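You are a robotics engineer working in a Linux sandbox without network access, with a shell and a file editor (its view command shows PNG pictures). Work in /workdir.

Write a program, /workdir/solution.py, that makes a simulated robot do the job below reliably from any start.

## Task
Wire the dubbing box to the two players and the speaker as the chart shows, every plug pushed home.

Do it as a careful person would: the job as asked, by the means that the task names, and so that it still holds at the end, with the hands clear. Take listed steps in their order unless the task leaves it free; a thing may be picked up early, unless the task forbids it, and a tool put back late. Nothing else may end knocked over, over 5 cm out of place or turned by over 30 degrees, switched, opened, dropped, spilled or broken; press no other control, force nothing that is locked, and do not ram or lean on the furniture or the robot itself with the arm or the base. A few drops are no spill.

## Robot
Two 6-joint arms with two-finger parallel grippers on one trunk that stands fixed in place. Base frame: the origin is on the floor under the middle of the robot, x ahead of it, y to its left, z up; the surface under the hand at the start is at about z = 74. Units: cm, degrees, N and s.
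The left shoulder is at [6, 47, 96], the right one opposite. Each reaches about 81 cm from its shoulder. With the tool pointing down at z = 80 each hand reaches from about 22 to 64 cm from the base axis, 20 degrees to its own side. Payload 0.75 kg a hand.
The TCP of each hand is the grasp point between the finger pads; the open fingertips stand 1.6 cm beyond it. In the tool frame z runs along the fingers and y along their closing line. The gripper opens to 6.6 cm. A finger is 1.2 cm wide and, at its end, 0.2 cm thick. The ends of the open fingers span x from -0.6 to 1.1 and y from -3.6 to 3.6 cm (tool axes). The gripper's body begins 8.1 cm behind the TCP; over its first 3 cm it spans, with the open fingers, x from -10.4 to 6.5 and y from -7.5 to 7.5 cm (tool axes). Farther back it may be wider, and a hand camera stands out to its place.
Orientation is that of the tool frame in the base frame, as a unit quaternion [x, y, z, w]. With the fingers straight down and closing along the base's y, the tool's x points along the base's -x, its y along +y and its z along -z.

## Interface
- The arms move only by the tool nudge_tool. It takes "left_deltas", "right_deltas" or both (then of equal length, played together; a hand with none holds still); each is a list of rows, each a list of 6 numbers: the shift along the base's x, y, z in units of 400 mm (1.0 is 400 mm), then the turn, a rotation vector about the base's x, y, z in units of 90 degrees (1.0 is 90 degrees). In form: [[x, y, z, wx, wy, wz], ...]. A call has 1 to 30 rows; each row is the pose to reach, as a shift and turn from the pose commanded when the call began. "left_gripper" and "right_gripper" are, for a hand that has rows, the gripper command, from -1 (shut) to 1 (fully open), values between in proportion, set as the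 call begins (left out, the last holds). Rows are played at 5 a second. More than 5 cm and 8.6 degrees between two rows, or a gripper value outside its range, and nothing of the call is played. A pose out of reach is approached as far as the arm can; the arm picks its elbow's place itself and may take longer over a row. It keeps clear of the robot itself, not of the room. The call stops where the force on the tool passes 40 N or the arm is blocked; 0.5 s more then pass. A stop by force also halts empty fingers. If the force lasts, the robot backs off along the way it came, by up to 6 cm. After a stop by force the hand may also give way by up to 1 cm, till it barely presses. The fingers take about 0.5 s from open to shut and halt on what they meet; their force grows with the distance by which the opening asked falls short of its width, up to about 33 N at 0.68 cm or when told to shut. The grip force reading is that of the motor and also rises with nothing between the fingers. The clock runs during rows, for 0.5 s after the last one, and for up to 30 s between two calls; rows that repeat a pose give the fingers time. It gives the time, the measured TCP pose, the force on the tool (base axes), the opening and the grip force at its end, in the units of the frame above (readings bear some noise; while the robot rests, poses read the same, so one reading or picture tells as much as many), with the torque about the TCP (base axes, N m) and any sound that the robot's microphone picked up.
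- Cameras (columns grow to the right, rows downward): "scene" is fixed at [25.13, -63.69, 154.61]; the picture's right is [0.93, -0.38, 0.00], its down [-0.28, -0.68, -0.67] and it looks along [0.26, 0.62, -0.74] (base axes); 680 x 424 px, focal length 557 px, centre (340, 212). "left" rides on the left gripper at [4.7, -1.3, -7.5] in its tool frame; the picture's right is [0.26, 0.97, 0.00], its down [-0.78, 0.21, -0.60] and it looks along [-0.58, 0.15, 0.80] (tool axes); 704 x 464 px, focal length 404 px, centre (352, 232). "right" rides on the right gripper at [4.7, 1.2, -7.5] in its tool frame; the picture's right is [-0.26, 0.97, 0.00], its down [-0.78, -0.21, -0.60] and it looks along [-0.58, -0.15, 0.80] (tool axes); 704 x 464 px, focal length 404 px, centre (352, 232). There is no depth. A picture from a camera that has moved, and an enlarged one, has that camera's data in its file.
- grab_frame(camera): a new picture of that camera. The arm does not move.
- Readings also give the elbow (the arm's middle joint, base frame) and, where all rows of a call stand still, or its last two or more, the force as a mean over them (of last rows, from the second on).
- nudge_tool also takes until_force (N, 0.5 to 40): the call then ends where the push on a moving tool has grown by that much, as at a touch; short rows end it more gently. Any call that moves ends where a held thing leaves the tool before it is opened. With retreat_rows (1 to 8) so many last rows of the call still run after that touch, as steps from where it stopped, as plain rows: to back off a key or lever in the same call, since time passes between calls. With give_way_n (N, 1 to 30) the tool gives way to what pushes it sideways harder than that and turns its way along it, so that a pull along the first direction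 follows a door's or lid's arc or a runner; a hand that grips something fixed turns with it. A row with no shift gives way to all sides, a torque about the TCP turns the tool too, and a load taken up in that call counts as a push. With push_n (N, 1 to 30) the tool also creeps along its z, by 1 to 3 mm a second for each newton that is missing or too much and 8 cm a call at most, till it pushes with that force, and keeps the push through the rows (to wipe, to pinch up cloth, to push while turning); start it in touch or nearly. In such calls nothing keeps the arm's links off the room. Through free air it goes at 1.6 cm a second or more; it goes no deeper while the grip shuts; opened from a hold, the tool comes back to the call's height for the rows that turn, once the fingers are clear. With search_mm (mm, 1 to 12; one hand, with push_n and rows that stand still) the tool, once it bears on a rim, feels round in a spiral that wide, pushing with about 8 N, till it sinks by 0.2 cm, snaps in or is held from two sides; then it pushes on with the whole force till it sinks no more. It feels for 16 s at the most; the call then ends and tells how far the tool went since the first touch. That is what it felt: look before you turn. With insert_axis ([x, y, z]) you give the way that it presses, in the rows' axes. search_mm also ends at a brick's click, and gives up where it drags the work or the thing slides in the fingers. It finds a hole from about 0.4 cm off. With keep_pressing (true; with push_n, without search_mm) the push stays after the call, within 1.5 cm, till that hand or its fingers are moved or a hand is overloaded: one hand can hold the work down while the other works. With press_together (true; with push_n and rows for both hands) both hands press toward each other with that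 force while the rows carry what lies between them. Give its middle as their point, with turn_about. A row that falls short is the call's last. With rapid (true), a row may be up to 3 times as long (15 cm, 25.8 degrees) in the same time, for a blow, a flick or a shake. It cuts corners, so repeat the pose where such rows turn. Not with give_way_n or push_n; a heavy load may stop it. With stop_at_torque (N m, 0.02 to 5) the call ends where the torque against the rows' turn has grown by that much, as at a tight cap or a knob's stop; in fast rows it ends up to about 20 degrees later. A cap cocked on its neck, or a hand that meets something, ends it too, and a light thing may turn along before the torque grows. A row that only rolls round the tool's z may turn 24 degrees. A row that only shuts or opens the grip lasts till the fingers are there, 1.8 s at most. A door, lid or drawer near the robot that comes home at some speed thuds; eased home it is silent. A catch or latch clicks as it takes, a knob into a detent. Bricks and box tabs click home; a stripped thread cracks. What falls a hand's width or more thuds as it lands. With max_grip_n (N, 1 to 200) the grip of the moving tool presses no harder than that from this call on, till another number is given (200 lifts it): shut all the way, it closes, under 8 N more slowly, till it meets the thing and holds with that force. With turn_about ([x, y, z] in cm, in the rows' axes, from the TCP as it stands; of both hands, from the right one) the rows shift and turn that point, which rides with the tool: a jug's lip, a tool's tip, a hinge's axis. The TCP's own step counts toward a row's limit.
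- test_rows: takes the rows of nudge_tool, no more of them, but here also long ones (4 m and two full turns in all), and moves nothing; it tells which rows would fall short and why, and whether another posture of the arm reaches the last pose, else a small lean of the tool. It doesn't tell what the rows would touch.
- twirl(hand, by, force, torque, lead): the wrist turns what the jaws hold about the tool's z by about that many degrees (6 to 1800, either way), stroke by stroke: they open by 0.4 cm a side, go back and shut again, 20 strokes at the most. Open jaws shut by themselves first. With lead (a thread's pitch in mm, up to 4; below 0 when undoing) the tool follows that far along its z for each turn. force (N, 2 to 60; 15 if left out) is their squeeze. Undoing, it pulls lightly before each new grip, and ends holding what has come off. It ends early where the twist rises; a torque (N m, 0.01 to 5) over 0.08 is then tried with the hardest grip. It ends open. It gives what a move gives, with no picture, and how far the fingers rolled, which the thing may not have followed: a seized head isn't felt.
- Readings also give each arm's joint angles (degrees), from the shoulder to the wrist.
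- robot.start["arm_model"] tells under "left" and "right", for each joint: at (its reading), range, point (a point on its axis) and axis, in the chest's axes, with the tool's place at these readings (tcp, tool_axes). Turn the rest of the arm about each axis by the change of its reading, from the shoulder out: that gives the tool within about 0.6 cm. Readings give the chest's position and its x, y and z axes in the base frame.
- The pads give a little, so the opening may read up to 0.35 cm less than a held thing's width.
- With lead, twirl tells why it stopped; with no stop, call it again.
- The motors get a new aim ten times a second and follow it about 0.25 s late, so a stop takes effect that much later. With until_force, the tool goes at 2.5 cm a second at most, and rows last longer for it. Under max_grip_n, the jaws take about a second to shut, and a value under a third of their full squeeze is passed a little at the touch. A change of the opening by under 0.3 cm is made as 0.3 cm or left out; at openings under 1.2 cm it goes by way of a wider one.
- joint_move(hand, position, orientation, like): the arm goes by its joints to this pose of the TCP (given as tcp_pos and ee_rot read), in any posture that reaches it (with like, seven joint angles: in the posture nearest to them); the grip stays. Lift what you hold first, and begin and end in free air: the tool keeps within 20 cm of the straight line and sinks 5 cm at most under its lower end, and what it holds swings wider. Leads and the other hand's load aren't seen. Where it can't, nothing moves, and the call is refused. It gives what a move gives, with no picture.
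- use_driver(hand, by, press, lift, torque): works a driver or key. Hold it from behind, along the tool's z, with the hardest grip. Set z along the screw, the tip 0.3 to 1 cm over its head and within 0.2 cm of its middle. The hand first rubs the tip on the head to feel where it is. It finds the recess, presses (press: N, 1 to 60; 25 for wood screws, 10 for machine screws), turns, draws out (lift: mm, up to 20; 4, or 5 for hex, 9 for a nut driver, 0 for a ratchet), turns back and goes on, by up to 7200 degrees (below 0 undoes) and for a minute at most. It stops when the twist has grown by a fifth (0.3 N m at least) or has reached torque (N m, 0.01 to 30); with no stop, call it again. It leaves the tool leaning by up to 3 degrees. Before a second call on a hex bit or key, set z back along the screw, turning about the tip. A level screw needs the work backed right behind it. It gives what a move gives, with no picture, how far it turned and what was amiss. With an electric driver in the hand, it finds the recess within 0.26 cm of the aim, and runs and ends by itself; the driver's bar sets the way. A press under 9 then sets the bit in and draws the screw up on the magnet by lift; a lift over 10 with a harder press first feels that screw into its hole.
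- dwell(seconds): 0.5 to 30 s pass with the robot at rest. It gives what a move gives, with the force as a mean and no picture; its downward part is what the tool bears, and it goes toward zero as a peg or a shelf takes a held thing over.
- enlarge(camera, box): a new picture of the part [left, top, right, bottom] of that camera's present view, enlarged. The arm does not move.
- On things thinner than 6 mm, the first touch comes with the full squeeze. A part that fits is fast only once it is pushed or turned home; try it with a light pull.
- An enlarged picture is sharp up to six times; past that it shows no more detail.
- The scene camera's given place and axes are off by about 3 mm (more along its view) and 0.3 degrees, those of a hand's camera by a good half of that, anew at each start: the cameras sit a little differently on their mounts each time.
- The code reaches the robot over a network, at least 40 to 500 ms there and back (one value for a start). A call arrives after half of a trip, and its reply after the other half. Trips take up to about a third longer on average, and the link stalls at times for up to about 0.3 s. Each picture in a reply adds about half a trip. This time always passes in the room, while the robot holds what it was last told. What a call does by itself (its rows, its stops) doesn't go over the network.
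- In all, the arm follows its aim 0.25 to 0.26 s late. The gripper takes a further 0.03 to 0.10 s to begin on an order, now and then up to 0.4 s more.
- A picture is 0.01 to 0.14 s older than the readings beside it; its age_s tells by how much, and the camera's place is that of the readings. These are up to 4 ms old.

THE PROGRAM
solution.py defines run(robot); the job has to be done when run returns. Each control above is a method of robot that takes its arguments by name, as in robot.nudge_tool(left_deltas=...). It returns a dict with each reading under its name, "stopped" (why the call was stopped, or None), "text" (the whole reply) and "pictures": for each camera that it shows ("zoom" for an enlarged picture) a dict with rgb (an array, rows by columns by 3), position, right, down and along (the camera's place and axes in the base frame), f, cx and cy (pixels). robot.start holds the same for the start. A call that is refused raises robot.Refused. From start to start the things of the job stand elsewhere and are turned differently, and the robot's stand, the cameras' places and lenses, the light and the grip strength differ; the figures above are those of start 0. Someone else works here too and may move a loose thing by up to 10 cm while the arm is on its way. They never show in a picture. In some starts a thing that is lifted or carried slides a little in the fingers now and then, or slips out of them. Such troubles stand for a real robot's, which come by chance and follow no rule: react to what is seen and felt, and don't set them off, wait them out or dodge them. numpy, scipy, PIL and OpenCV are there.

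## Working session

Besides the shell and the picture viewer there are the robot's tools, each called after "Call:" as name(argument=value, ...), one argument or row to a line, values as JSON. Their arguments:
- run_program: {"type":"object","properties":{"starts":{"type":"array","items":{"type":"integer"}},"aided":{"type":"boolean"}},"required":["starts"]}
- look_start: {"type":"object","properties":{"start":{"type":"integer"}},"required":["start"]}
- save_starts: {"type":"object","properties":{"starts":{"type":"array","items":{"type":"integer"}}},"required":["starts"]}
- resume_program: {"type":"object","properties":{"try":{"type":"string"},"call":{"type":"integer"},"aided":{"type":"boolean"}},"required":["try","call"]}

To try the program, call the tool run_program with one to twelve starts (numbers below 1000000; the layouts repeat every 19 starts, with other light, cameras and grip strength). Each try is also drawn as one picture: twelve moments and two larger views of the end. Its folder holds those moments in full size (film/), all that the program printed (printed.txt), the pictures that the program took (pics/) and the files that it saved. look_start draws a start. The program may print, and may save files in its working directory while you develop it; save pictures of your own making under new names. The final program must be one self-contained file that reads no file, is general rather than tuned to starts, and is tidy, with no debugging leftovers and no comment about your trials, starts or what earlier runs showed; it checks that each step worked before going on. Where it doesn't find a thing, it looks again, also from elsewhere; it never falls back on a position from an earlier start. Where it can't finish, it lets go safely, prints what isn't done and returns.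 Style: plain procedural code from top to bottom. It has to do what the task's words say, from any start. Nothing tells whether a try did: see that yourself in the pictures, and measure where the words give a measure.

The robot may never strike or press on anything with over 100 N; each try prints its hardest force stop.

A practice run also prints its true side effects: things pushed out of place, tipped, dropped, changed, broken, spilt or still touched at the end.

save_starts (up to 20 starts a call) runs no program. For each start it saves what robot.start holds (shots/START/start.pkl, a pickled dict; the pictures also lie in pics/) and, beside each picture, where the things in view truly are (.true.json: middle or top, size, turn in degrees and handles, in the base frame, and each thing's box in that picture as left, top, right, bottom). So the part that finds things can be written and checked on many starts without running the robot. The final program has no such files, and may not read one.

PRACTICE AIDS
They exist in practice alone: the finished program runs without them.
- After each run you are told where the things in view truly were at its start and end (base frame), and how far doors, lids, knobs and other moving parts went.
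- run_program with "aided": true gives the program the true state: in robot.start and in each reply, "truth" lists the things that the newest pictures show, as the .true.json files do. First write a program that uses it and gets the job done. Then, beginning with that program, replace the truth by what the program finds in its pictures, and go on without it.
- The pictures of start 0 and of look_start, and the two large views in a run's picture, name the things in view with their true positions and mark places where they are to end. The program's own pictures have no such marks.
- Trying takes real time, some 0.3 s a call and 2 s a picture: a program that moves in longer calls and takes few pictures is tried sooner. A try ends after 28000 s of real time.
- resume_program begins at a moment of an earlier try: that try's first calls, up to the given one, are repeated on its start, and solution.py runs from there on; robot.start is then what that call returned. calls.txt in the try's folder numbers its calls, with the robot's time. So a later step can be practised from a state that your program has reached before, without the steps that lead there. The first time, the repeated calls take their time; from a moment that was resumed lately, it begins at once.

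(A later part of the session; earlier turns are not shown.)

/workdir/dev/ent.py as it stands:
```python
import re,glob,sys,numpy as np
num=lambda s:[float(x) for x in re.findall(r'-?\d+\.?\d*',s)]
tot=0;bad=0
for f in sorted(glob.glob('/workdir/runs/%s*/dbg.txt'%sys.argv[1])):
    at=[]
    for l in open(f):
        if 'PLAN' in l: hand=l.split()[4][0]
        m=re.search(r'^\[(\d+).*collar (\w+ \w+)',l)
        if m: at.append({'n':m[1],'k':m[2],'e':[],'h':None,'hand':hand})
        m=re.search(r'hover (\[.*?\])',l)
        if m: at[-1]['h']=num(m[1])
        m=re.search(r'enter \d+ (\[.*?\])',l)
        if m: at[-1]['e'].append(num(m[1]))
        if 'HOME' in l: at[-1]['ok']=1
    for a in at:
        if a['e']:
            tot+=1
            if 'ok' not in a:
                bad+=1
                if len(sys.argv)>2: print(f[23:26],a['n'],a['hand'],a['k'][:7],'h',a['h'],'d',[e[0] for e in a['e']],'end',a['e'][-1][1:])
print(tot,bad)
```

```bash
cd /workdir && cat src/p1_arm.py src/p3_room.py
```

```text
from itertools import product

import cv2
import numpy as np
from scipy import ndimage
from scipy.optimize import least_squares
from scipy.spatial.transform import Rotation

HANDS = ("left", "right")
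SIDE = {"left": 1, "right": -1}
UP = np.array([0.0, 0.0, 1.0])

# The arm: lengths in cm, joint limits in the angles that forward() takes.
UPPER_ARM, FOREARM, HAND_LENGTH = 30.58, 30.0, 19.97
JOINT_LOW = np.radians([-120, -80, 29, -125, 14, -168])
JOINT_HIGH = np.radians([120, 79, 155, 125, 117, 168])
FULL_OPENING = 6.6
STIFFNESS = 100 * np.degrees([1.5, 4.0, 4.6, 0.72, 1.7, 0.4])    # N cm for each radian


# ---------------------------------------------------------------- geometry

def unit(v):
    v = np.asarray(v, float)
    return v / np.linalg.norm(v, axis=-1, keepdims=True)


def turn_matrix(vector):
    return Rotation.from_rotvec(vector).as_matrix()


def turn_vector(matrix):
    return Rotation.from_matrix(matrix).as_rotvec()


def about(axis, angle):
    """Rotation matrices about the x (0), y (1) or z (2) axis."""
    angle = np.asarray(angle, float)
    i, j = (axis + 1) % 3, (axis + 2) % 3
    m = np.zeros(angle.shape + (3, 3))
    m[..., axis, axis] = 1
    m[..., i, i] = m[..., j, j] = np.cos(angle)
    m[..., j, i] = np.sin(angle)
    m[..., i, j] = -np.sin(angle)
    return m


def wrap(angle):
    return (angle + np.pi) % (2 * np.pi) - np.pi


def level(heading):
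    return np.stack([np.cos(heading), np.sin(heading), np.zeros_like(heading)], -1)


def bearing(direction):
    return np.arctan2(direction[1], direction[0])


def tool_frame(heading, lean, roll=0.0):
    """Tool axes over a level line: the fingers lean forward along it and are rolled about it."""
    return about(2, heading) @ about(0, roll) @ about(1, np.pi - lean)


def forward(arm, q):
    """TCP and tool axes for joint angles (any number of postures at once)."""
    upper = about(2, q[..., 0]) @ about(1, q[..., 1])
    fore = upper @ about(1, q[..., 2])
    tool = fore @ about(2, q[..., 3]) @ about(1, q[..., 4]) @ about(2, q[..., 5])
    reach = UPPER_ARM * upper[..., 2] + FOREARM * fore[..., 2] + HAND_LENGTH * tool[..., 2]
    return arm["shoulder"] + reach, tool


def inverse(arm, p, axes, near=None):
    """Joint angles for a tool pose; out of reach, those of the stretched arm."""
    wrist = p - HAND_LENGTH * axes[:, 2] - arm["shoulder"]
    out = np.hypot(wrist[0], wrist[1])
    span = np.clip(np.hypot(out, wrist[2]), 1.0, UPPER_ARM + FOREARM - 1e-6)
    swing = np.arctan2(wrist[1], wrist[0])
    lift = np.arctan2(out, wrist[2]) - np.arccos((UPPER_ARM**2 + span**2 - FOREARM**2) / (2 * UPPER_ARM * span))
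    bend = np.arccos((span**2 - UPPER_ARM**2 - FOREARM**2) / (2 * UPPER_ARM * FOREARM))
    m = (about(2, swing) @ about(1, lift + bend)).T @ axes
    q = np.array([swing, lift, bend, np.arctan2(m[1, 2], m[0, 2]),
                  np.arccos(np.clip(m[2, 2], -1, 1)), np.arctan2(m[2, 1], -m[2, 0])])
    if near is not None:
        flipped = np.r_[q[:3], wrap(q[3] + np.pi), -q[4], wrap(q[5] + np.pi)]
        if np.abs(flipped - near).sum() < np.abs(q - near).sum():
            return flipped
    return q


def jacobian(arm, q, point=(0, 0, 0)):
    """Shift (cm) and turn of a point of the tool for each radian of each joint."""
    p, axes = forward(arm, q + 1e-5 * np.vstack([np.zeros(6), np.eye(6)]))
    p = p + axes @ np.asarray(point, float)
    return np.hstack([p[1:] - p[0], turn_vector(axes[1:] @ axes[0].T)]).T / 1e-5


# ---------------------------------------------------------------- arms and cameras

def camera_axes(picture):
    axes = np.stack([picture["right"], picture["down"], picture["along"]], 1)
    return Rotation.from_matrix(axes).as_matrix()


def new_arm(robot, hand):
    """All that is known about one arm. Its joint and camera errors are measured later."""
    model, picture = robot.start["arm_model"][hand], robot.start["pictures"][hand]
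    chest = np.array(robot.start["chest position"])
    tool = Rotation.from_matrix(np.array(model["tool_axes"]).T).as_matrix()
    arm = {"robot": robot, "hand": hand, "side": SIDE[hand], "shoulder": chest + model["point"][1],
           "eye": tool.T @ (picture["position"] - chest - model["tcp"]),
           "eye_axes": tool.T @ camera_axes(picture), "error": np.zeros(12),
           "f": picture["f"], "size": np.array(picture["rgb"].shape[1::-1]),
           "load": np.zeros(6), "held": None, "parked": False, "heard": set()}
    take_readings(arm, robot.start)
    arm["aim"] = arm["read"]
    return arm


def take_readings(arm, reply):
    hand = arm["hand"]
    read = np.array(reply[hand + "_joint angles"])[[0, 1, 3, 4, 5, 6]]
    rough = np.radians(read * [-arm["side"], 1, 1, -arm["side"], 1, -arm["side"]])
    axes = Rotation.from_quat(reply[hand + "_ee_rot"]).as_matrix()
    arm["read"] = inverse(arm, np.array(reply[hand + "_tcp_pos"]), axes, rough)
    arm["force"] = np.array(reply.get(hand + "_mean force", reply[hand + "_force"]))
    arm["torque"] = np.array(reply[hand + "_torque"])
    arm["opening"] = reply[hand + "_opening"]
    arm["stopped"], arm["clock"] = reply["stopped"], reply["clock"]
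    arm["heard"] |= {sound for sound in ("snap", "pop") if sound in reply["text"]}
    arm["told"] = reply["text"]  #DBG


def joints(arm):
    return arm["read"] + arm["error"][:6]


def tool_pose(arm):
    return forward(arm, joints(arm))


def eye_pose(arm, read, error):
    """Where the hand's camera truly is at these joint readings."""
    p, axes = forward(arm, read + error[:6])
    return p + axes @ (arm["eye"] + error[6:9]), axes @ turn_matrix(error[9:]) @ arm["eye_axes"]


def place_view(view):
    arm = view["arm"]
    view["at"], view["axes"] = eye_pose(arm, view["read"], arm["error"])
    view["tool"] = forward(arm, view["read"] + arm["error"][:6])
    return view


def make_view(arm, picture):
    axes = camera_axes(picture) @ arm["eye_axes"].T
    read = inverse(arm, picture["position"] - axes @ arm["eye"], axes, arm["read"])
    return place_view({"arm": arm, "read": read, "rgb": picture["rgb"], "f": picture["f"], "opening": arm["opening"],
                       "centre": np.array([picture["cx"], picture["cy"]]) - 0.5})


def look(arm):
    return make_view(arm, arm["robot"].grab_frame(camera=arm["hand"])["pictures"][arm["hand"]])


def look_enlarged(arm, spot, times):
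    """An enlarged picture of what lies round a spot."""
    at, axes = eye_pose(arm, arm["read"], arm["error"])
    half = arm["size"] / (2 * times)
    pixel = project({"at": at, "axes": axes, "f": arm["f"], "centre": arm["size"] / 2}, spot)
    pixel = np.clip(pixel, half, arm["size"] - half)
    box = [int(round(edge)) for edge in np.r_[pixel - half, pixel + half]]
    return make_view(arm, arm["robot"].enlarge(camera=arm["hand"], box=box)["pictures"]["zoom"])


def project(view, points):
    local = (np.asarray(points) - view["at"]) @ view["axes"]
    return view["centre"] + view["f"] * local[..., :2] / np.maximum(local[..., 2:], 0.05)


def sample(image, pixels):
    """The image's values at fractional pixels; zero outside it."""
    flat = np.clip(pixels, -9, 9999).reshape(pixels.shape[0], -1, 2).astype(np.float32)
    return cv2.remap(image, flat, None, cv2.INTER_LINEAR).reshape(pixels.shape[:-1] + image.shape[2:])


# ---------------------------------------------------------------- moving

def play(arm, q):
    """By how much friction holds each joint back; it grows with the arm's reach."""
    out = np.linalg.norm((forward(arm, q)[0] - arm["shoulder"])[:2])
    return np.radians([0.26, 0.35 + 0.0092 * out, 0.15 + 0.004 * out, 0.08, 0.06, 0.2])


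def gone_limp(arm, lag):
    """Whether the motors pull far less than they would at this lag: an overloaded arm may drop its aim without notice."""
    torques = -np.r_[arm["force"], 100 * arm["torque"]] @ jacobian(arm, arm["read"])
    strain = STIFFNESS @ lag**2
    return strain > 25 and torques @ lag < 0.35 * strain


def drive(arm, aims, opening=None, touching=False, **options):
    """Send the motors' aim through these joint angles, and keep track of how far the joints trail it."""
    hand, before = arm["hand"], arm["read"]
    p, axes = forward(arm, np.vstack([arm["aim"], aims]))
    rows = np.hstack([(p[1:] - p[0]) / 40, turn_vector(axes[1:] @ axes[0].T) / (np.pi / 2)])
    options[hand + "_deltas"] = rows.round(7).tolist()
    if opening is not None:
        options[hand + "_gripper"] = float(np.clip(2 * opening / FULL_OPENING - 1, -1, 1))
    try:
        take_readings(arm, arm["robot"].nudge_tool(**options))
    except arm["robot"].Refused:
        D("   !! REFUSED", traceback.format_exc()[-80:])  #DBG
        arm["stopped"] = "refused"
    moved, lag = arm["read"] - before, aims[-1] - arm["read"]
    notes = [l for l in arm["told"].split("\n") if not l.startswith(("left", "right", "chest", "clock", "stops so"))]  #DBG
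    if notes: D("   !!", hand, notes, tool_pose(arm)[0])  #DBG
    if arm["load"].any() and gone_limp(arm, lag):
        D("   !! limp", np.degrees(lag), arm["force"], arm["stopped"])  #DBG
        arm["stopped"] = "limp"
    if arm["stopped"]:
        lag = arm["load"] = np.zeros(6)
    elif not touching:
        sliding, slack = np.clip(moved / np.radians(0.15), -1, 1) ** 3, play(arm, arm["read"])
        expected = sliding * slack + (1 - np.abs(sliding)) * np.clip(lag, -slack, slack)
        trust = 0.6 - 0.25 * np.abs(sliding) + np.abs(moved).max() / np.radians(40)
        lag += np.minimum(trust, 1) * (expected - lag)
    arm["aim"] = arm["read"] + lag
    return not arm["stopped"]


def grip(arm, opening, **options):
    return drive(arm, [arm["aim"]] * 2, opening, touching=True, **options)


def in_rows(arm, first, last):
    """The aims that lead from one to another in steps no longer than a row may be."""
    p, axes = forward(arm, np.array([first, last]))
    length = max(np.linalg.norm(p[1] - p[0]) / 4.7, np.linalg.norm(turn_vector(axes[1] @ axes[0].T)) / 0.14)
    return list(np.linspace(first, last, int(length) + 2)[1:])


def follow(arm, postures, load=None, **options):
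    """Move through true postures, the first being the present one, leading each joint by its friction.

    load is the further lead that makes the tool press on something; it changes evenly along the way."""
    lead = np.clip((arm["aim"] - arm["load"] - arm["read"]) / play(arm, postures[0]), -1, 1)
    loads = np.linspace(arm["load"], np.zeros(6) if load is None else load, len(postures))
    aims = [arm["aim"]]
    for before, q, pressing in zip(postures, postures[1:], loads[1:]):
        lead = np.clip(lead + (q - before) / np.radians(0.025), -1, 1)
        if len(aims) == 1:
            aims += in_rows(arm, aims[0], arm["read"] + lead * play(arm, before) + loads[0])
        aims += in_rows(arm, aims[-1], q - arm["error"][:6] + lead * play(arm, q) + pressing)
    aims, arm["load"] = aims[1:] + aims[-1:], loads[-1]
    return all(drive(arm, aims[first:first + 30], touching=load is not None or first + 30 < len(aims), **options)
               for first in range(0, len(aims), 30))


def move(arm, *poses, step=2.0, **options):
    """Move the tool along straight lines through the poses."""
    postures = [joints(arm)]
    p, axes = tool_pose(arm)
    for goal, goal_axes in poses:
        shift, turn = goal - p, turn_vector(goal_axes @ axes.T)
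        count = int(max(np.linalg.norm(shift) / step, np.linalg.norm(turn) / np.radians(6))) + 1
        for part in np.arange(1, count + 1) / count:
            postures.append(inverse(arm, p + part * shift, turn_matrix(part * turn) @ axes, postures[-1]))
        p, axes = goal, goal_axes
    return follow(arm, postures, **options)


def shift_tool(arm, shift, **options):
    p, axes = tool_pose(arm)
    return move(arm, (p + shift, axes), **options)


def lead_for(arm, point, force):
    """How far the motors' aim must lead the joints for a point of the tool to press with this force."""
    return force @ jacobian(arm, joints(arm), point)[:3] / STIFFNESS


def ease_off(arm):
    """Take the push off. After a hard push a small step comes first, which shows whether the arm still holds its aim."""
    if np.linalg.norm(arm["force"]) > 30:
        drive(arm, [0.92 * arm["aim"] + 0.08 * arm["read"]], touching=True)
    arm["load"] = np.zeros(6)
    drive(arm, in_rows(arm, arm["aim"], arm["read"]) + [arm["read"]], touching=True)


# ---------------------------------------------------------------- finding room to move

# The hand's outline: parts made of rectangular sections (z, least x, most x, half width) in the tool frame.
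FINGERS = np.array([[1.6, -0.3, 0.8, 0.25], [0, -0.9, 1.4, 1.1], [-3, -2.1, 2.5, 2.4], [-5.3, -2.8, 3.1, 2.9]])
HAND_PARTS = [[[-7.3, -2.5, 3.2, 7.6], [-9.8, -2.5, 3.2, 7.6]],
              [[-6.6, 4.0, 5.6, 2.6], [-9.0, 4.0, 6.5, 2.6]],
              [[-9.2, -10.4, -10.0, 2.3], [-10.7, -11.1, -6.4, 2.3], [-11.6, -11.5, 2.5, 2.5], [-13.4, -8.0, 3.0, 3.0]],
              [[-15.0, -3.8, 3.8, 3.8], [-23.0, -3.8, 3.8, 3.8]]]
PLATFORM_FRONT, PLATFORM_TOP = 17.3, 83.6           # the slab on which the arms stand
GRIP_POINT = np.array([0.25, 0.0, 1.1])             # where a plug's axis passes between the fingertips
CRUISE_HEIGHT = 8.0


def hand_points(opening):
    points = []
    for part in [FINGERS + [0, 0, 0, opening / 2]] + HAND_PARTS:
        for first, last in zip(part, part[1:]):
            for z, low, high, half in np.linspace(first, last, 4):
                for y in np.linspace(-half, half, int(half) + 2):
                    points += [(low, y, z), (high, y, z)]
                points += [((low + high) / 2, half, z), ((low + high) / 2, -half, z)]
    return np.array(points)


def outside(*gaps):
    """Distance from a block, given the distances from its faces; negative inside it."""
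    gaps = np.array(np.broadcast_arrays(*gaps))
    return np.linalg.norm(np.maximum(gaps, 0), axis=0) + np.minimum(gaps.max(0), 0)


def room_from_robot(arm, points):
    out = np.linalg.norm(points[..., :2] - arm["shoulder"][:2], axis=-1)
    above = points[..., 2] - PLATFORM_TOP
    return np.min([outside(points[..., 0] - PLATFORM_FRONT, above), outside(out - 11, above - 4),
                   outside(out - 8.5, above - 35)], 0)


def room_from_units(cell, points):
    """Distance of points from the units and from the plugs that sit in them."""
    gaps = []
    for owner, (x, y, heading) in enumerate(cell["units"]):
        into, along, up = np.moveaxis((points - [x, y, cell["table"]]) @ about(2, heading), -1, 0)
        beside = np.maximum(along - UNIT_LEFT[owner], UNIT_RIGHT[owner] - along)
        gaps.append(outside(-into, beside, up - UNIT_HEIGHT[owner]))
        for k in cell["plugged"]:
            if SOCKET_UNIT[k] == owner:
                gaps.append(outside(-into - 3.5, np.hypot(along - SOCKET_PLACE[k], up - SOCKET_HEIGHT) - 0.55))
    return np.min(gaps, 0)


def room(cell, arm, postures, points):
    """The least distance of these points of the tool from anything solid, for each posture."""
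    true, read = (p[..., None, :] + points @ np.swapaxes(axes, -1, -2)
                  for p, axes in (forward(arm, postures), forward(arm, postures - arm["error"][:6])))
    return np.min([room_from_units(cell, true), room_from_robot(arm, true), room_from_robot(arm, read)], (0, -1))


def awkwardness(cell, arm, p, axes, points=None, margin=0.4):
    """What speaks against a tool pose: a stretched arm, a straight wrist, little room. Infinite if it can't be had."""
    q = inverse(arm, p, axes)
    if np.any(q < JOINT_LOW) or np.any(q > JOINT_HIGH):
        return np.inf
    cost = np.sum(np.maximum(1 - np.minimum(q - JOINT_LOW, JOINT_HIGH - q) / np.radians([15, 5, 18, 15, 16, 15]), 0) ** 2)
    if points is None:
        return 2 * cost
    spare = room(cell, arm, q, points) - margin
    return 2 * cost + 2 * max(1 - spare / 0.8, 0) ** 2 if spare > 0 else np.inf


def place_tcp(arm, postures, places):
    """Change the postures' three big joints so that the TCP comes to these places."""
    q = np.array(postures, float)
    for _ in range(8):
        p = forward(arm, q[:, None] + 1e-4 * np.eye(4, 6, -1))[0]
        slopes = (p[:, 1:] - p[:, :1]) / 1e-4
        step = np.linalg.solve(slopes @ slopes.transpose(0, 2, 1) + 4 * np.eye(3), slopes @ (places - p[:, 0])[..., None])
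        q[:, :3] += np.clip(step[..., 0], -0.3, 0.3)
        q[:, 2] = np.maximum(q[:, 2], JOINT_LOW[2] - 0.1)
    return q


def raised(arm, q, place):
    """The posture with the TCP at another place. The tool keeps its axes if the arm reaches so, else the wrist yields."""
    upright = np.clip(q + wrap(inverse(arm, place, forward(arm, q)[1]) - q), JOINT_LOW + 0.1, JOINT_HIGH - 0.1)
    if upright[2] > JOINT_LOW[2] + 0.2:
        return place_tcp(arm, [upright], place)[0]
    swing, _, _, twist, most, spin = upright
    postures = place_tcp(arm, [[swing, 0, np.pi / 2 - bend / 3, twist, bend, spin] for bend in np.linspace(most, 0.5, 6)], place)
    return next((posture for posture in postures if posture[2] > JOINT_LOW[2] + 0.15), postures[-1])


def route(arm, stops, step):
    """Postures from stop to stop: the TCP goes straight and the wrist's joints turn evenly."""
    path = [stops[0]]
    for first, last in zip(stops, stops[1:]):
        ends = forward(arm, np.array([first, last]))[0]
        count = int(np.ceil(max(np.linalg.norm(ends[1] - ends[0]) / step, np.abs(last - first).max() / 0.125) - 0.02))
        if count:
            path += list(place_tcp(arm, np.linspace(first, last, count + 1), np.linspace(*ends, count + 1))[1:])
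    return np.array(path + [stops[-1]] * (len(path) == 1))


def travel(cell, arm, p, axes, opening):
    """Bring the tool to a pose by a way that keeps clear of everything, with the other arm out of the way."""
    for other in cell["arms"].values():
        if other is not arm and not other["parked"] and not park(cell, other):
            return False
    arm["parked"] = False
    return go_round(cell, arm, p, axes, opening)


def go_round(cell, arm, p, axes, opening, tops=None, **options):
    """Go up, across and down to a pose; tops are the least high places at which the way across begins and ends."""
    ends = np.array([joints(arm), inverse(arm, p, axes)])
    places = forward(arm, ends)[0]
    points = hand_points(max(arm["opening"], opening or 0))
    if arm["held"]:
        points = np.vstack([points, arm["held"]["middle"] + PIN_TIP * arm["held"]["axis"]])
    at_ends = np.minimum(room(cell, arm, ends, points), 2.0) - 0.2
    cruise = cell["table"] + CRUISE_HEIGHT * (np.linalg.norm((places[1] - places[0])[:2]) > 7)
    ways = []
    for lift, back in sorted(product((0, 4, 8, 13, 20), (0, 3, 7, 12)), key=lambda way: 1.3 * way[0] + way[1]):
        via = np.array(places if tops is None else tops)
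        via[:, 2] = np.maximum(via[:, 2], cruise + lift)
        via[:, 0] += np.clip(middle_line(cell) - via[:, 0], -back, back)
        stops = [ends[0], raised(arm, ends[0], via[0]), raised(arm, ends[1], via[1]), ends[1]]
        path = route(arm, stops, 2.5 if arm["held"] else 3.8)
        gone = np.linalg.norm(forward(arm, path)[0][:, None] - places, axis=-1)
        wanted = np.minimum((at_ends + 0.15 * gone).min(1), 2.0)
        ways.append((np.min(room(cell, arm, path, points) - wanted), path))
        if ways[-1][0] > 0:
            break
    spare, path = max(ways, key=lambda way: way[0])
    if len(ways) > 1: D("   way", len(ways), lift, back, spare)  #DBG
    if spare < -1.5 or not follow(arm, path, opening=opening, **options):
        return False
    if np.linalg.norm(tool_pose(arm)[0] - p) > 2:
        D("   off", tool_pose(arm)[0] - p)  #DBG
        move(arm, (p, axes))
    return np.linalg.norm(tool_pose(arm)[0] - p) < 2.5


def park(cell, arm):
    arm["parked"] = go_round(cell, arm, *parking_pose(arm), None)
    return arm["parked"]


def parking_pose(arm):
    return arm["shoulder"] + [22, -7 * arm["side"], 6], tool_frame(0, 0)


def middle_line(cell):
    """The x half way between the robot's platform and the units."""
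    return (PLATFORM_FRONT + cell["units"][2, 0]) / 2


def vantage(cell, arm, spot, distance, heading, lean, opening):
    """The tool pose, as near as may be to the one described, from which the spot shows between the fingers."""
    points, sight = hand_points(opening), unit([0.6, 0, 2.0] - arm["eye"])
    changes = np.array(list(product((0, 25, -25, 50, -50, 90, -90, 135, -135, 180), (0, 12, -12, 24, -24, 36, 48),
                                    (0, 15, -15, 30, -30), (0, 3, 7))))
    costs = np.abs(changes) @ [1 / 40, 1 / 20, 1 / 15, 1 / 5]
    for k in np.argsort(costs, kind="stable"):
        axes = tool_frame(*np.radians(changes[k, :3]) + [heading, lean, 0])
        eye = spot - (distance + changes[k, 3]) * axes @ sight
        p = eye - axes @ arm["eye"]
        if (axes @ sight)[2] < -0.6 and awkwardness(cell, arm, p, axes, points, 1.0) < 3:
            line = np.linspace(spot, eye, 12)[2:]
            if min(room_from_robot(arm, line).min(), room_from_units(cell, line).min()) > 0.3:
                return costs[k], p, axes
    return np.inf, None, None
```

```bash
cd /workdir && cat src/p4_plugs.py
```

```text
# ---------------------------------------------------------------- seeing plugs

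HUES = {"red": (3.5, 0.65), "orange": (24, 0.74), "yellow": (47, 0.67), "green": (127, 0.42), "blue": (221, 0.59)}
COLOURS = [*HUES, "white"]
WARMTH = 6.0    # how much the white lead's cream tint counts, beside its brightness, against the grey table

# A plug along its axis, from its middle (cm): sleeve, body, pin.
SLEEVE_END, BODY_REAR, BODY_FRONT, PIN_TIP = -2.5, -1.5, 1.1, 2.5
BODY_RADIUS, CORD_RADIUS = 0.65, 0.2


def white_balance(views):
    """A camera's colour cast, taken from the grey surfaces that it has seen."""
    pixels = np.concatenate([view["rgb"][:200:4, ::4].reshape(-1, 3) for view in views]).astype(np.float32)
    pixels = pixels[(pixels.min(1) > 40) & (pixels.min(1) > 0.7 * pixels.max(1))]
    return np.median(pixels / pixels.mean(1, keepdims=True), 0)


def colour_signal(view, colour):
    """How much of a lead's colour each pixel holds, and the pixel's brightness."""
    rgb = cv2.GaussianBlur(view["rgb"].astype(np.float32), (0, 0), 0.9) / view["arm"]["cast"]
    grey = rgb.mean(2)
    if colour == "white":
        red, green, blue = np.moveaxis(np.log(rgb + 6), 2, 0)
        pale = np.clip((0.32 - red + blue) / 0.12, 0, 1) * np.clip(2 - np.abs(green - 0.7 * red - 0.3 * blue) / 0.06, 0, 1)
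        return grey * pale * np.exp(WARMTH * np.minimum(red - blue, 0.15)), grey
    pure = cv2.cvtColor(np.float32([[[*HUES[colour], 1]]]), cv2.COLOR_HSV2RGB)[0, 0]
    tint = pure / pure.mean() - 1
    amount = rgb @ (tint / (tint @ tint))
    stray = np.abs(rgb @ (np.cross(tint, unit(np.ones(3))) / (tint @ tint)).astype(np.float32))
    allowed = (0.6 if colour in ("green", "blue") else 0.18) * np.abs(amount) + 2
    return np.maximum(amount, 0) * np.clip(2.5 - 2 * stray / allowed, 0, 1), grey


def table_points(cell, view, pixels, height=0.0):
    """Where the pixels' rays come down to that height above the table."""
    rays = np.concatenate([(pixels - view["centre"]) / view["f"], np.ones(pixels.shape[:-1] + (1,))], -1) @ view["axes"].T
    return view["at"] + rays * (cell["table"] + height - view["at"][2]) / np.minimum(rays[..., 2:], -0.01)


def in_sight(cell, view, points):
    """Which points of the table a picture shows, with no unit, finger or part of the robot's platform in the way."""
    p, axes = view["tool"]
    pixels, rays = project(view, points), points - view["at"]
    upward = rays / np.minimum(rays[..., 2:], -0.01)
    seen = np.all((pixels > -1) & (pixels < view["arm"]["size"]), -1) & (clearance(cell, points) > 0)
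    seen &= np.all((points[..., :2] - table_corner(cell)) * [1, -1] > -2, -1)
    seen &= (points + upward * (PLATFORM_TOP - points[..., 2:]))[..., 0] > PLATFORM_FRONT - 0.5
    for height in (1.5, 3.5, 6, 9):
        seen &= room_from_units(cell, points + height * upward) > 0
    eye, rays = (view["at"] - p) @ axes, rays @ axes
    for z in np.linspace(-4, 1.8, 14):
        low, high, thickness = (np.interp(z, FINGERS[::-1, 0], sizes) for sizes in FINGERS[::-1, 1:].T)
        x, y, _ = np.moveaxis(eye + rays * (z - eye[2]) / np.maximum(rays[..., 2:], 0.01), -1, 0)
        seen &= outside(low - x, x - high, np.abs(np.abs(y) - (view["opening"] + thickness) / 2) - thickness / 2) > 0.15
    return seen


def colour_share(cell, view, colour):
    """From 0 to 1, how surely each pixel shows a lead. White is what stands out from the table round it."""
    signal, grey = colour_signal(view, colour)
    if colour != "white":
        return np.clip((signal / (grey + 6) - 0.3) / 0.35, 0, 1)
    step = int(np.clip(0.6 * view["f"] / (view["at"][2] - cell["table"]), 8, 24))
    pixels = np.moveaxis(np.mgrid[step // 2:grey.shape[0]:step, step // 2:grey.shape[1]:step][::-1], 0, -1)
    values = sample(signal, pixels)
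    bare = in_sight(cell, view, table_points(cell, view, pixels)) & (values > 0.5 * sample(grey, pixels))
    around = np.lib.stride_tricks.sliding_window_view(np.pad(np.where(bare, values, 999), 5, constant_values=999), (11, 11))
    around = np.sort(around.reshape(bare.shape + (-1,)), -1)
    ground = np.take_along_axis(around, np.sum(around < 999, -1, keepdims=True) // 2, -1)[..., 0]
    return np.clip((signal / (cv2.resize(ground, grey.shape[::-1]) + 2) - 1.15) / 0.2, 0, 1)


def half_widths(share):
    """How many pixels deep each pixel lies within a patch of colour."""
    return cv2.distanceTransform(cv2.medianBlur((share > 0.5).astype(np.uint8), 3), cv2.DIST_L2, 5)


def plug_outline(middle, axis, eye):
    """Points on a plug's outline as seen from the eye, with tangents, outward directions and which are in sight."""
    ahead = (eye - middle) @ axis
    near = eye - middle - ahead * axis
    height = max(np.linalg.norm(near), 1.0)
    near = unit(near)
    side = np.cross(axis, near)
    rows = []
    for sign in (1, -1):
        rows += [(s, BODY_RADIUS, sign * np.arccos(BODY_RADIUS / height), 0, 0) for s in np.linspace(-1.3, 0.85, 12)]
        graze = np.arccos(np.clip((0.42 + 0.15 * (ahead - BODY_REAR)) / height, -0.9, 0.9))
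        rows += [(s, 0.42 + 0.15 * (s - BODY_REAR), sign * graze, 0.15, 0) for s in np.linspace(-2.42, -1.7, 5)]
        rows += [(BODY_FRONT, 0.6, sign * (a if ahead < BODY_FRONT else np.pi - a), 0, 1)
                 for a in np.linspace(0.1, 1.1, 6)]
        rows += [(-1.46, 0.62, sign * (a if ahead > BODY_REAR else np.pi - a), 0, -1) for a in (0.9, 1.05, 1.2)]
    s, radius, angle, slope, end = np.array(rows).T[..., None]
    spoke = np.cos(angle) * near + np.sin(angle) * side
    tangents = np.where(end == 0, axis + slope * spoke, np.cross(axis, spoke))
    hidden = (slope > 0) & (s > BODY_REAR - 0.1 - 0.5 * abs(ahead - BODY_REAR) / height)
    return middle + s * axis + radius * spoke, tangents, np.where(end == 0, spoke, end * axis), ~hidden[:, 0]


def outline_edges(view, signal, colour, middle, axis, reach):
    """Search up to reach cm across the expected outline for the plug's true edge."""
    points, tangents, outward, usable = plug_outline(middle, axis, view["at"])
    pixels = project(view, points)
    normals = unit((project(view, points + 0.01 * tangents) - pixels) @ [[0, 1], [-1, 0]] + 1e-12)
    normals *= np.sign(np.sum(normals * (project(view, points + 0.01 * outward) - pixels), 1, keepdims=True) + 1e-12)
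    scale = view["f"] / max((middle - view["at"]) @ view["axes"][:, 2], 1.0)
    half = max(1.5, 0.035 * scale)
    steps = np.arange(-np.ceil(2 * reach * scale) - 2, np.ceil(2 * reach * scale) + 3) / 2
    inside, outside = (sample(signal, pixels[:, None] + (steps + d)[:, None] * normals[:, None]) for d in (-half, half))
    fall = (inside - outside) / (np.percentile(inside, 80, axis=1, keepdims=True) + 6)
    strength = fall if colour == "white" else fall * np.clip(1.4 - outside / (inside + 1e-3), 0, 1)
    best = np.argmax(strength * (1 - 0.3 * (steps / steps[-1]) ** 2), 1)
    peak = fall[np.arange(len(best)), best]
    weight = np.maximum(fall - 0.5 * peak[:, None], 0) * (np.abs(steps - steps[best, None]) < 2 * half) + 1e-9
    found = pixels + (weight @ steps / weight.sum(1))[:, None] * normals
    usable &= np.all((pixels > 4) & (pixels < np.array(signal.shape[::-1]) - 5), 1)
    if colour == "white" and view.get("light collar"):
        usable &= (points - middle) @ axis < BODY_FRONT - 0.7
    if view["opening"] < 1.7:
        x, y, z = ((points - view["tool"][0]) @ view["tool"][1]).T
        covered = (x < 1.0) & ((x > -0.55) | (y * view["arm"]["eye"][1] > 0))
        usable &= ~(covered & (np.abs(y) > view["opening"] / 2 - 0.15) & (z < 3.5))
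    return found, normals, usable, peak > (0.12 if colour == "white" else 0.2), scale


def fit_plug(sights, colour, middle, axis, prior, reaches=(0.3, 0.2, 0.12, 0.08)):
    """Fit a plug's pose to its outline in (view, signal) pairs; prior(middle, axis) gives further misfits."""
    for reach in reaches:
        edges = [outline_edges(view, signal, colour, middle, axis, reach) for view, signal in sights]
        across = np.linalg.svd(axis[None])[2][1:]

        def misfit(x):
            moved, turned = middle + x[:3], unit(axis + x[3:] @ across)
            parts = []
            for (view, _), (found, normals, usable, strong, scale) in zip(sights, edges):
                off = np.sum((project(view, plug_outline(moved, turned, view["at"])[0]) - found) * normals, 1)
                parts.append(off[usable & strong] / (0.5 + 0.012 * scale))
            return np.concatenate(parts), np.asarray(prior(moved, turned), float)

        x = np.zeros(5)
        off, belief = misfit(x)
        start = np.r_[off, belief]
        slopes = np.array([np.concatenate(misfit(1e-4 * e)) - start for e in np.eye(5)]).T / 1e-4
        for width in (8, 4, 2.5, 2, 2):
            now = start + slopes @ x
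            weight = np.r_[1 / (1 + (now[:len(off)] / width) ** 2) ** 2, np.ones(len(belief))]
            firmness = (slopes.T * weight) @ slopes + np.diag([4, 4, 4, 10, 10])
            x = -np.linalg.solve(firmness, (slopes.T * weight) @ start)
        off = misfit(x)[0]
        middle, axis = middle + x[:3], unit(axis + x[3:] @ across)
    in_sight = sum(e[2].sum() for e in edges)
    return {"colour": colour, "middle": middle, "axis": axis, "sights": sights,
            "match": np.sum(np.abs(off) < 2.2) / max(in_sight, 25)}


def best_fit(sights, colour, prior, guesses):
    """Fit a plug from one guessed (middle, axis) after another till it fits well."""
    best = {"match": -1}
    for middle, axis in guesses:
        if best["match"] < 0.9:
            plug = fit_plug(sights, colour, middle, axis, prior, (0.4, 0.3, 0.2, 0.12, 0.08, 0.06))
            best = plug if plug["match"] > best["match"] + 0.02 else best
    return best


def plug_likeness(view, share, middles, axes):
    """Up to 1, how much the lead's colour lies in the shape of a plug, for each of these poses."""
    sight = unit(view["at"] - middles)
    side = unit(np.cross(axes, sight))
    slant = np.abs(np.sum(axes * sight, -1))
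    rim = BODY_RADIUS * slant / np.sqrt(1.01 - slant**2)
    marks = [(s, t, 0, 1.0) for s in (-1.25, -0.55, 0.15, 0.85) for t in (-0.45, 0, 0.45)]
    marks += [(-1.9, 0, 0, 1.5), (-2.35, 0, 0, 1.5), (-2.9, 0, 0, 1.5)]
    marks += [(s, t, 0, -0.8) for s in (-1.25, -0.55, 0.15, 0.85) for t in (-0.9, 0.9)]
    marks += [(1.35, t, 1, -1.5) for t in (-0.4, 0.4)] + [(-1.95, t, -0.6, -1.5) for t in (-0.58, 0.58)]
    marks += [(1.35, 0, 1, -0.7), (2.9, 0, 0, -1.0)]
    s, t, extra, weight = np.array(marks).T
    points = middles[:, None] + (s + extra * rim[:, None])[..., None] * axes[:, None] + t[:, None] * side[:, None]
    return (sample(share - 0.5, project(view, points)) + 0.5) @ weight / weight[weight > 0].sum()


def reversed_plug(middle, axis):
    """The pose of a plug that has its body in the same place but points the other way."""
    return middle + (BODY_FRONT + BODY_REAR) * axis, -axis


def fit_lying(cell, sights, colour, middle, axis):
    """Fit a plug that lies flat on the table or, where that fits badly, one that is propped up."""
    height = cell["table"] + BODY_RADIUS
    flat = fit_plug(sights, colour, middle, axis, lambda m, a: [(m[2] - height) / 0.2, a[2] / 0.06])
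    if flat["match"] > 0.85:
        return flat
    propped = fit_plug(sights, colour, flat["middle"], flat["axis"], lambda m, a: [m[2] - height - 0.5, a[2] / 0.3])
    return propped if propped["match"] > flat["match"] + 0.1 and propped["middle"][2] > height else flat


def find_lying(cell, view, colour):
    """The plugs of one colour that lie on the table, or hang low over it, in a picture; the surest first."""
    share, sights = colour_share(cell, view, colour), [(view, colour_signal(view, colour)[0])]
    thick = half_widths(share)
    rows, columns = np.nonzero((thick > 2) & (thick >= cv2.dilate(thick, np.ones((5, 5)))))
    spots = table_points(cell, view, np.stack([columns, rows], 1), BODY_RADIUS)
    radius = thick[rows, columns] * ((spots - view["at"]) @ view["axes"][:, 2]) / view["f"]
    likely = (radius > 0.34) & (radius < 1.4) & (unit(spots - view["at"])[:, 2] < -0.55) & in_sight(cell, view, spots)
    grid = np.meshgrid(np.radians(np.arange(0, 360, 10)), np.linspace(-1, 1.25, 10), [-0.25, 0, 0.25])
    headings, along, aside = (g.ravel() for g in grid)
    shifts = (about(2, headings) @ np.stack([along, aside, 0 * along], 1)[..., None])[..., 0]
    tried, guesses = [], []
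    for spot in spots[likely][np.argsort(np.abs(radius[likely] - BODY_RADIUS))]:
        if len(tried) < 60 and all(np.linalg.norm(spot - other) > 0.7 for other in tried):
            tried.append(spot)
            for lift in (0, 1.5, 3):
                middles = spot + lift * (view["at"] - spot) / (view["at"] - spot)[2] + shifts
                scores = plug_likeness(view, share, middles, level(headings)) - 0.025 * lift
                best = np.argmax(scores)
                guesses.append((scores[best], spot + shifts[best], middles[best], level(headings[best])))
    plugs, tried = [], []
    for score, spot, middle, axis in sorted(guesses, key=lambda guess: -guess[0]):
        if score > 0.45 and len(tried) < 8 and all(np.linalg.norm(spot - other) > 1.1 for other in tried):
            tried.append(spot)
            fits = [fit_lying(cell, sights, colour, *pose) for pose in ((middle, axis), reversed_plug(middle, axis))]
            for fit in fits:
                fit["sureness"] = (fit["match"] + plug_likeness(view, share, fit["middle"][None], fit["axis"][None])[0]) / 2
            plug = max(fits, key=lambda fit: fit["sureness"])
            if plug["sureness"] > 0.6 and all(np.linalg.norm(plug["middle"] - p["middle"]) > 1.1 for p in plugs):
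                plugs.append(plug)
    return sorted(plugs, key=lambda plug: -plug["sureness"])


def lead_mask(cell, view):
    """Where a picture shows any of the leads."""
    return np.max([colour_share(cell, view, colour) for colour in COLOURS], 0)


def clutter(view, mask, spot, axis, near):
    """How much of the places where the fingertips would come down beside a spot is taken by leads."""
    along, aside = np.meshgrid(np.linspace(-0.5, 0.5, 7), np.outer([1, -1], near + np.linspace(0, 0.5, 4)))
    points = spot + along[..., None] * axis + aside[..., None] * unit(np.cross(axis, view["at"] - spot))
    return sample(mask, project(view, points)).mean()


def trace_cord(cell, view, colour, start, heading):
    """Points along a cord, a centimetre apart, from a start on it as far as the picture shows it."""
    share = cv2.GaussianBlur(colour_share(cell, view, colour), (0, 0), 1.5)
    kinks, bends = (g.ravel() for g in np.meshgrid(np.linspace(-0.45, 0.45, 19), np.linspace(-0.35, 0.35, 11)))
    turns = kinks[:, None] + bends[:, None] * np.arange(14) / 4
    points = [table_points(cell, view, project(view, start), CORD_RADIUS + 0.1)]
    while len(points) < 45:
        arcs = points[-1] + np.cumsum(level(heading + turns), 1) / 4
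        scores = sample(share, project(view, arcs)).mean(1) - 0.3 * np.abs(kinks) - 0.3 * np.abs(bends)
        best = np.argmax(scores)
        if scores[best] < 0.25:
            break
        points.append(arcs[best, 3])
        heading += turns[best, 3]
    return np.array(points)


def seated_middle(cell, k):
    return cell["sockets"][k] - BODY_FRONT * socket_axes(cell, k)[:, 0]


def find_standing(cell, view, k, colour):
    """The plug that stands in a socket, with the gap between its body and the collar."""
    view["light collar"] = SOCKET_SHADE[k] > 0      # a white plug's front doesn't show against it
    signal, grey = colour_signal(view, colour)
    axes, home = socket_axes(cell, k), seated_middle(cell, k)

    def prior(middle, axis):
        return np.r_[(middle - home)[2] / 0.25, axis @ axes[:, 1:] / [0.15, 0.06]]

    plug = best_fit([(view, signal)], colour, prior, [(home + axes @ [into, aside, 0], axes[:, 0])
                                                      for aside in (0, 0.5, -0.5) for into in (0, -0.6, 0.6, -1.2, 1.3)])
    gaps = np.arange(-0.3, 1.5, 0.025)
    eye = (view["at"] - plug["middle"]) @ axes
    angles = np.arctan2(eye[2], eye[1]) + np.linspace(-1.4, 1.4, 41)
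    spokes = np.stack([np.cos(angles), np.sin(angles)], 1) @ axes[:, 1:].T
    centres = plug["middle"] + (BODY_FRONT + gaps)[:, None, None] * plug["axis"]
    inner, outer = (sample(grey, project(view, centres + (COLLAR_RADIUS + d) * spokes)) for d in (-0.06, 0.06))
    rim = np.tanh(SOCKET_SHADE[k] * np.log((inner + 8) / (outer + 8)) / 0.35).mean(1)
    deeper = 0.1 * (view["light collar"] and colour != "white")     # a light collar's rim reads so much deeper than its face
    return dict(plug, gap=gaps[np.argmax(ndimage.gaussian_filter1d(rim, 1.5))] - deeper, rim=rim.max())


def measure_held(arm):
    """Look at the plug in the fingers and note how it sits there. Returns the picture, or None if the plug is not there."""
    held = arm["held"]
    p, axes = tool_pose(arm)
    view = look_enlarged(arm, p + axes @ held["middle"], 1.7)
    p, axes = view["tool"]
    sights = [(view, colour_signal(view, held["colour"])[0])]

    def prior(middle, axis):
        axis = axis @ axes * np.sign(axis @ axes @ held["axis"])
        return np.r_[((middle - p) @ axes - held["middle"] * [1, 0, 1]) / [0.6, 0.2, 0.4],
                     (axis - held["axis"] * [1, 0, 1]) / [0.25, 0.02, 0.25]]

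    guesses = [(p + axes @ (held["middle"] + slide * held["axis"]), axes @ about(1, tilt) @ held["axis"])
               for slide in (0, 0.6, -0.6) for tilt in (0, 0.25, -0.25)]
    best = best_fit(sights, held["colour"], prior, guesses + [reversed_plug(*guesses[0])])
    if best["match"] > 0.5:
        arm["held"] = dict(held, middle=(best["middle"] - p) @ axes, axis=best["axis"] @ axes)
    D("  held", arm["held"]["middle"], "lean", np.degrees(lean_of(arm["held"])), "skew", arm["held"]["axis"][1], "match", best["match"], "open", arm["opening"])  #DBG
    return view if best["match"] > 0.6 else None


def caught_cord(cell, view, held):
    """Whether a cord hangs at the fingertips beside the held plug; there it shows thicker than it would on the table."""
    p, axes = view["tool"]
    pixels = np.dstack(np.indices(view["rgb"].shape[:2])[::-1])

    def scale(point):
        return view["f"] / ((p + axes @ point - view["at"]) @ view["axes"][:, 2])

    def around(point, radius):
        return np.linalg.norm(pixels - project(view, p + axes @ point), axis=2) < radius * scale(point)

    tips, shares = np.array([0.7, 0, 1.8]), {colour: colour_share(cell, view, colour) for colour in COLOURS}
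    plug = np.any([around(held["middle"] + s * held["axis"], 0.72) for s in np.linspace(SLEEVE_END - 1, BODY_FRONT, 14)], 0)
    signal = colour_signal(view, held["colour"])[0]
    shares[held["colour"]] *= ~plug & (signal > 0.4 * np.median(signal[around(held["middle"], 0.5)]))   # no sheen on the fingers
    widths = np.array([half_widths(share)[around(tips, 1.5)].max() for share in shares.values()]) / scale(tips)
    D("  stray", widths)  #DBG
    return widths.max() > 0.88 * CORD_RADIUS
```

```bash
cd /workdir && cat src/p6_plugging.py; python3 dev/ent.py 025 | tail -5; ls runs | tail -12
```

```text
# ---------------------------------------------------------------- plugging in

PIN_LENGTH = PIN_TIP - BODY_FRONT
BODY_PUSH, SLEEVE_PUSH = 20.0, 36.0     # the hardest push (N) with the fingers on a plug's body, and behind it

# Where the pin is aimed in one attempt after another: outward and up from the hole (cm). A pin that misses slides down.
AIMS = [(0.02, 0.07), (0.03, 0.13), (0.0, 0.04), (0.09, 0.17), (-0.07, 0.1), (0.02, -0.07), (0.02, 0.25)]


def sits_well(held):
    """Whether a plug sits deep enough in the fingers, and stands out of them far enough, to be pushed in."""
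    offset = GRIP_POINT - held["middle"]
    along = offset @ held["axis"]
    return -1.6 < along < 0.45 and (offset - along * held["axis"])[2] > -0.6 and 0.15 < lean_of(held) < 0.85


def pin_offset(arm, socket):
    """Where the held plug's tip is from the socket's mouth: into the panel, to the left, up."""
    p, axes = tool_pose(arm)
    return (p + axes @ (arm["held"]["middle"] + PIN_TIP * arm["held"]["axis"]) - socket["place"]) @ socket["axes"]


def pin_pose(arm, socket, offset):
    into = socket["axes"][:, 0]
    return holding_pose(arm["held"], socket["place"] + socket["axes"] @ offset - PIN_TIP * into, into, socket["roll"])


def line_up(arm, socket, aim):
    """Bring the pin before the hole in short steps, all one way, so that no joint has to turn back at the end."""
    for _ in range(4):
        for depth in (-1.2, -0.95, -0.7, -0.48, -0.28):
            if not move(arm, pin_pose(arm, socket, [depth, *aim])):
                return False
            D("    hover", pin_offset(arm, socket))  #DBG
        if np.linalg.norm(pin_offset(arm, socket)[1:] - aim) < 0.15:
            break
    return True


def enter(arm, socket, aim):
    """Start the pin into its hole with a light push. False if it bears on the panel."""
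    reached = pin_offset(arm, socket)[0]
    for depth, force in ((0.15, 0), (0.45, 1), (0.65, 3), (0.7, 6), (0.7, 6)):
        before, load = reached, lead_for(arm, GRIP_POINT, force * socket["axes"][:, 0])
        going = move(arm, pin_pose(arm, socket, [min(depth, before + 0.45), *(aim * (force < 3))]), step=0.25, load=load)
        reached, *aside = pin_offset(arm, socket)
        D("    enter", force, pin_offset(arm, socket), arm["force"] @ socket["axes"])  #DBG
        if not going or reached > 0.55 or (force and np.linalg.norm(aside) > 0.3) or (force > 3 and reached < before + 0.15):
            break
    return reached > 0.38


def push(arm, into, force, hardest, farthest):
    """Push the plug in the fingers harder step by step, steering against drift. True when it is heard to snap home."""
    start, gone, steer = tool_pose(arm)[0], 0.0, np.zeros(3)
    axes0 = tool_pose(arm)[1]  #DBG
    for _ in range(24):
        last = "snap" in arm["heard"]
        going = shift_tool(arm, 0.12 * into, load=lead_for(arm, GRIP_POINT, force * into + steer))
        moved = tool_pose(arm)[0] - start
        D("    push", force, moved @ about(2, bearing(into)), arm["force"] @ about(2, bearing(into)), arm["opening"], steer[1:], np.degrees(turn_vector(tool_pose(arm)[1] @ axes0.T)).round())  #DBG
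        force += 3 * ("snap" not in arm["heard"] and moved @ into - gone < 0.22)
        gone = moved @ into
        steer = np.clip(steer - 8 * (moved - gone * into), -0.2 * force, 0.2 * force)
        if last or not going or force > hardest or gone > farthest or arm["opening"] < 0.3:
            break
    ease_off(arm)
    return "snap" in arm["heard"]


def plug_in(cell, arm, k):
    """Carry the held plug to a socket, push it in and let go of it. False if it is still in the fingers, or lost."""
    lost_sight, panel = False, None
    arm["heard"].discard("snap")
    for attempt, aim in enumerate(np.array(AIMS) * [arm["side"], 1]):
        cost, roll = plugging(cell, arm, arm["held"], k)
        if cost == np.inf:
            cost, roll = plugging(cell, arm, arm["held"], k, 0.5)
        if cost == np.inf or not sits_well(arm["held"]):
            D("  can't plug", cost, sits_well(arm["held"]))  #DBG
            return False
        socket = {"place": cell["sockets"][k], "axes": socket_axes(cell, k), "roll": roll}
        into = socket["axes"][:, 0]
        p, axes = pin_pose(arm, socket, about(0, roll) @ [-1.5 - 0.8 * lost_sight, 0.55 * arm["side"] * (-1) ** (attempt // 2 + 1), -0.6])
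        if attempt == 0 and not carry(cell, arm, p - 2 * into + 2 * UP, axes):
            return False
        if not (arm["opening"] > 0.9 and move(arm, (p, axes)) and measure_held(arm) and sits_well(arm["held"])):
            return False
        view = look_enlarged(arm, socket["place"], 3.0)
        place, seen = measure_collar(view, socket["place"], bearing(into), SOCKET_SHADE[k], 0.8 + 0.8 * lost_sight)
        D("  collar", SOCKET_NAME[k], (place - cell["sockets"][k]) @ socket["axes"], seen, "roll", np.degrees(roll), "cost", cost, np.degrees(joints(arm)).round())  #DBG
        lost_sight = seen < 0.33
        if lost_sight:
            if shift_tool(arm, 2.5 * UP - 3 * into):
                locate_unit(cell, look(arm), SOCKET_UNIT[k])
            continue
        if np.linalg.norm((place - socket["place"])[:2]) > 0.9 and attempt < 4:
            shift_unit(cell, SOCKET_UNIT[k], place - socket["place"])
            continue
        ray = unit(place - view["at"])
        socket["place"] = place + ray * (0.15 if panel is None else (panel - place @ into) / (ray @ into))
        if not line_up(arm, socket, aim):
            continue
        if enter(arm, socket, aim):
            cell["plugged"][k] = push(arm, into, 5.0, BODY_PUSH, PIN_LENGTH + 0.6 - pin_offset(arm, socket)[0])
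            shift_unit(cell, SOCKET_UNIT[k], max(pin_offset(arm, socket)[0] - PIN_LENGTH - 0.3, 0) * into)
            D("  HOME", arm["hand"], arm["held"]["colour"], k, attempt, cell["plugged"][k], pin_offset(arm, socket))  #DBG
            let_go(arm)
            return True
        ease_off(arm)
        offset = pin_offset(arm, socket)
        panel = socket["place"] @ into + np.clip(offset[0] - 0.03, -0.2, 0.2)
        move(arm, pin_pose(arm, socket, offset * [0, 1, 1] - [1, 0, 0]), step=0.5)
    return False


def look_at_socket(cell, k):
    """A picture of a socket from above, by the arm that has the better view of it."""
    heading = cell["units"][SOCKET_UNIT[k], 2]
    options = [(vantage(cell, arm, seated_middle(cell, k), 16, heading, np.radians(15), 5.5), arm)
               for arm in cell["arms"].values()]
    (cost, p, axes), arm = min(options, key=lambda option: option[0][0] + 1.5 * option[1]["parked"])
    return look(arm) if cost < np.inf and travel(cell, arm, p, axes, 5.5) else None


def inspect(cell, k, colour):
    """Look at a socket and note if it is empty, or if its plug is plainly not home. Returns the plug, if it shows."""
    view = look_at_socket(cell, k)
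    if view is None:
        return None
    empty = locate_unit(cell, view, SOCKET_UNIT[k])
    plug = find_standing(cell, view, k, colour)
    D("  inspect", SOCKET_NAME[k], cell["plugged"][k], "empty", np.array(empty), "gap", plug["gap"], "match", plug["match"], "rim", plug["rim"], (plug["middle"] - seated_middle(cell, k)) @ socket_axes(cell, k), plug["axis"] @ socket_axes(cell, k))  #DBG
    if plug["match"] > 0.6:
        if min(plug["match"], plug["rim"]) > 0.85 and plug["gap"] > 0.25:
            cell["plugged"][k] = False
        moved = plug["middle"] + (BODY_FRONT + plug["gap"]) * plug["axis"] - cell["sockets"][k]
        if min(plug["match"], plug["rim"]) > 0.8 and np.linalg.norm(moved[:2]) > 0.7:
            shift_unit(cell, SOCKET_UNIT[k], moved)
        return plug
    if k in empty:
        del cell["plugged"][k]
    return None


def push_by_sleeve(cell, k, plug):
    """Push a standing plug in, with the fingers round its sleeve and against its body. True if they got to push."""
    around = dict(cell, plugged=[other for other in cell["plugged"] if other != k])
    options = []
    for arm, lean in product(cell["arms"].values(), PLUGGING_LEANS):
        held = ideal_hold(lean, False, -2.6)
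        held["middle"] -= [0, 0, 0.45]
        cost, roll = plugging(around, arm, held, k)
        options.append((cost + 3 * abs(lean - PLUGGING_LEANS[0]) + arm["parked"], arm, held, roll))
    cost, arm, held, roll = min(options, key=lambda option: option[0])
    p, axes = holding_pose(held, plug["middle"], unit(plug["axis"] * [1, 1, 0]), roll)
    if cost == np.inf or not travel(around, arm, p - 2.8 * axes[:, 2], axes, 3.0):
        return False
    plug = find_standing(cell, look(arm), k, plug["colour"])
    D("  above", plug["gap"], plug["match"], plug["rim"], np.degrees(roll), cost)  #DBG
    if min(plug["match"], plug["rim"]) < 0.5:
        return False
    into = unit(plug["axis"] * [1, 1, 0])
    p, axes = holding_pose(held, plug["middle"], plug["axis"], roll)
    arm["heard"].discard("snap")
    taken = close_on(arm, p, axes) and 0.3 < arm["opening"] < 1.0
    D("  sleeve", arm["hand"][0], (tool_pose(arm)[0] - p) @ axes, arm["opening"], plug["gap"])  #DBG
    if taken:
        look_enlarged(arm, plug["middle"], 1.7)  #DBG
        before = tool_pose(arm)[0]
        cell["plugged"][k] = push(arm, into, 9.0, SLEEVE_PUSH, plug["gap"] + 2.0)
        shift_unit(cell, SOCKET_UNIT[k], max((tool_pose(arm)[0] - before) @ into - plug["gap"] - 0.7, 0) * into)
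        look_enlarged(arm, plug["middle"], 1.7)  #DBG
    D("  pressed", cell["plugged"][k], arm["opening"])  #DBG
    let_go(arm)
    return taken


def press_home(cell, k, colour):
    """See to it that the plug in a socket is home: heard to snap, or pushed hard and seen to lie against its collar."""
    pushed = False
    for _ in range(4):
        plug = inspect(cell, k, colour)
        if plug and pushed and abs(plug["gap"]) < 0.07 and min(plug["match"], plug["rim"]) > 0.8:
            cell["plugged"][k] = True
        if plug is None or cell["plugged"][k]:
            return
        pushed = push_by_sleeve(cell, k, plug)
        if cell["plugged"][k]:
            return
14 1
024_start203
024_start208
025_start190
025_start191
025_start192
025_start194
025_start196
025_start198
025_start200
025_start208
025_start4
025_start6
```

```bash
cd /workdir && grep -vE "hover|enter|push |stray|clutter" runs/025_start198/printed.txt | cut -c1-190 | tail -60; ls runs/025_start198 runs/025_start198/pics | tail -30
```

```text
142_left.json
142_left.png
144_left.json
144_left.png
146_left.json
146_left.png
148_left.json
148_left.png
150_left.json
150_left.png
153_left.json
153_left.png
155_left.json
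155_left.png
157_left.json
157_left.png
159_left.json
159_left.png
161_left.json
161_left.png
164_left.json
164_left.png
166_left.json
166_left.png
168_left.json
168_left.png
170_left.json
170_left.png
172_left.json
172_left.png
```

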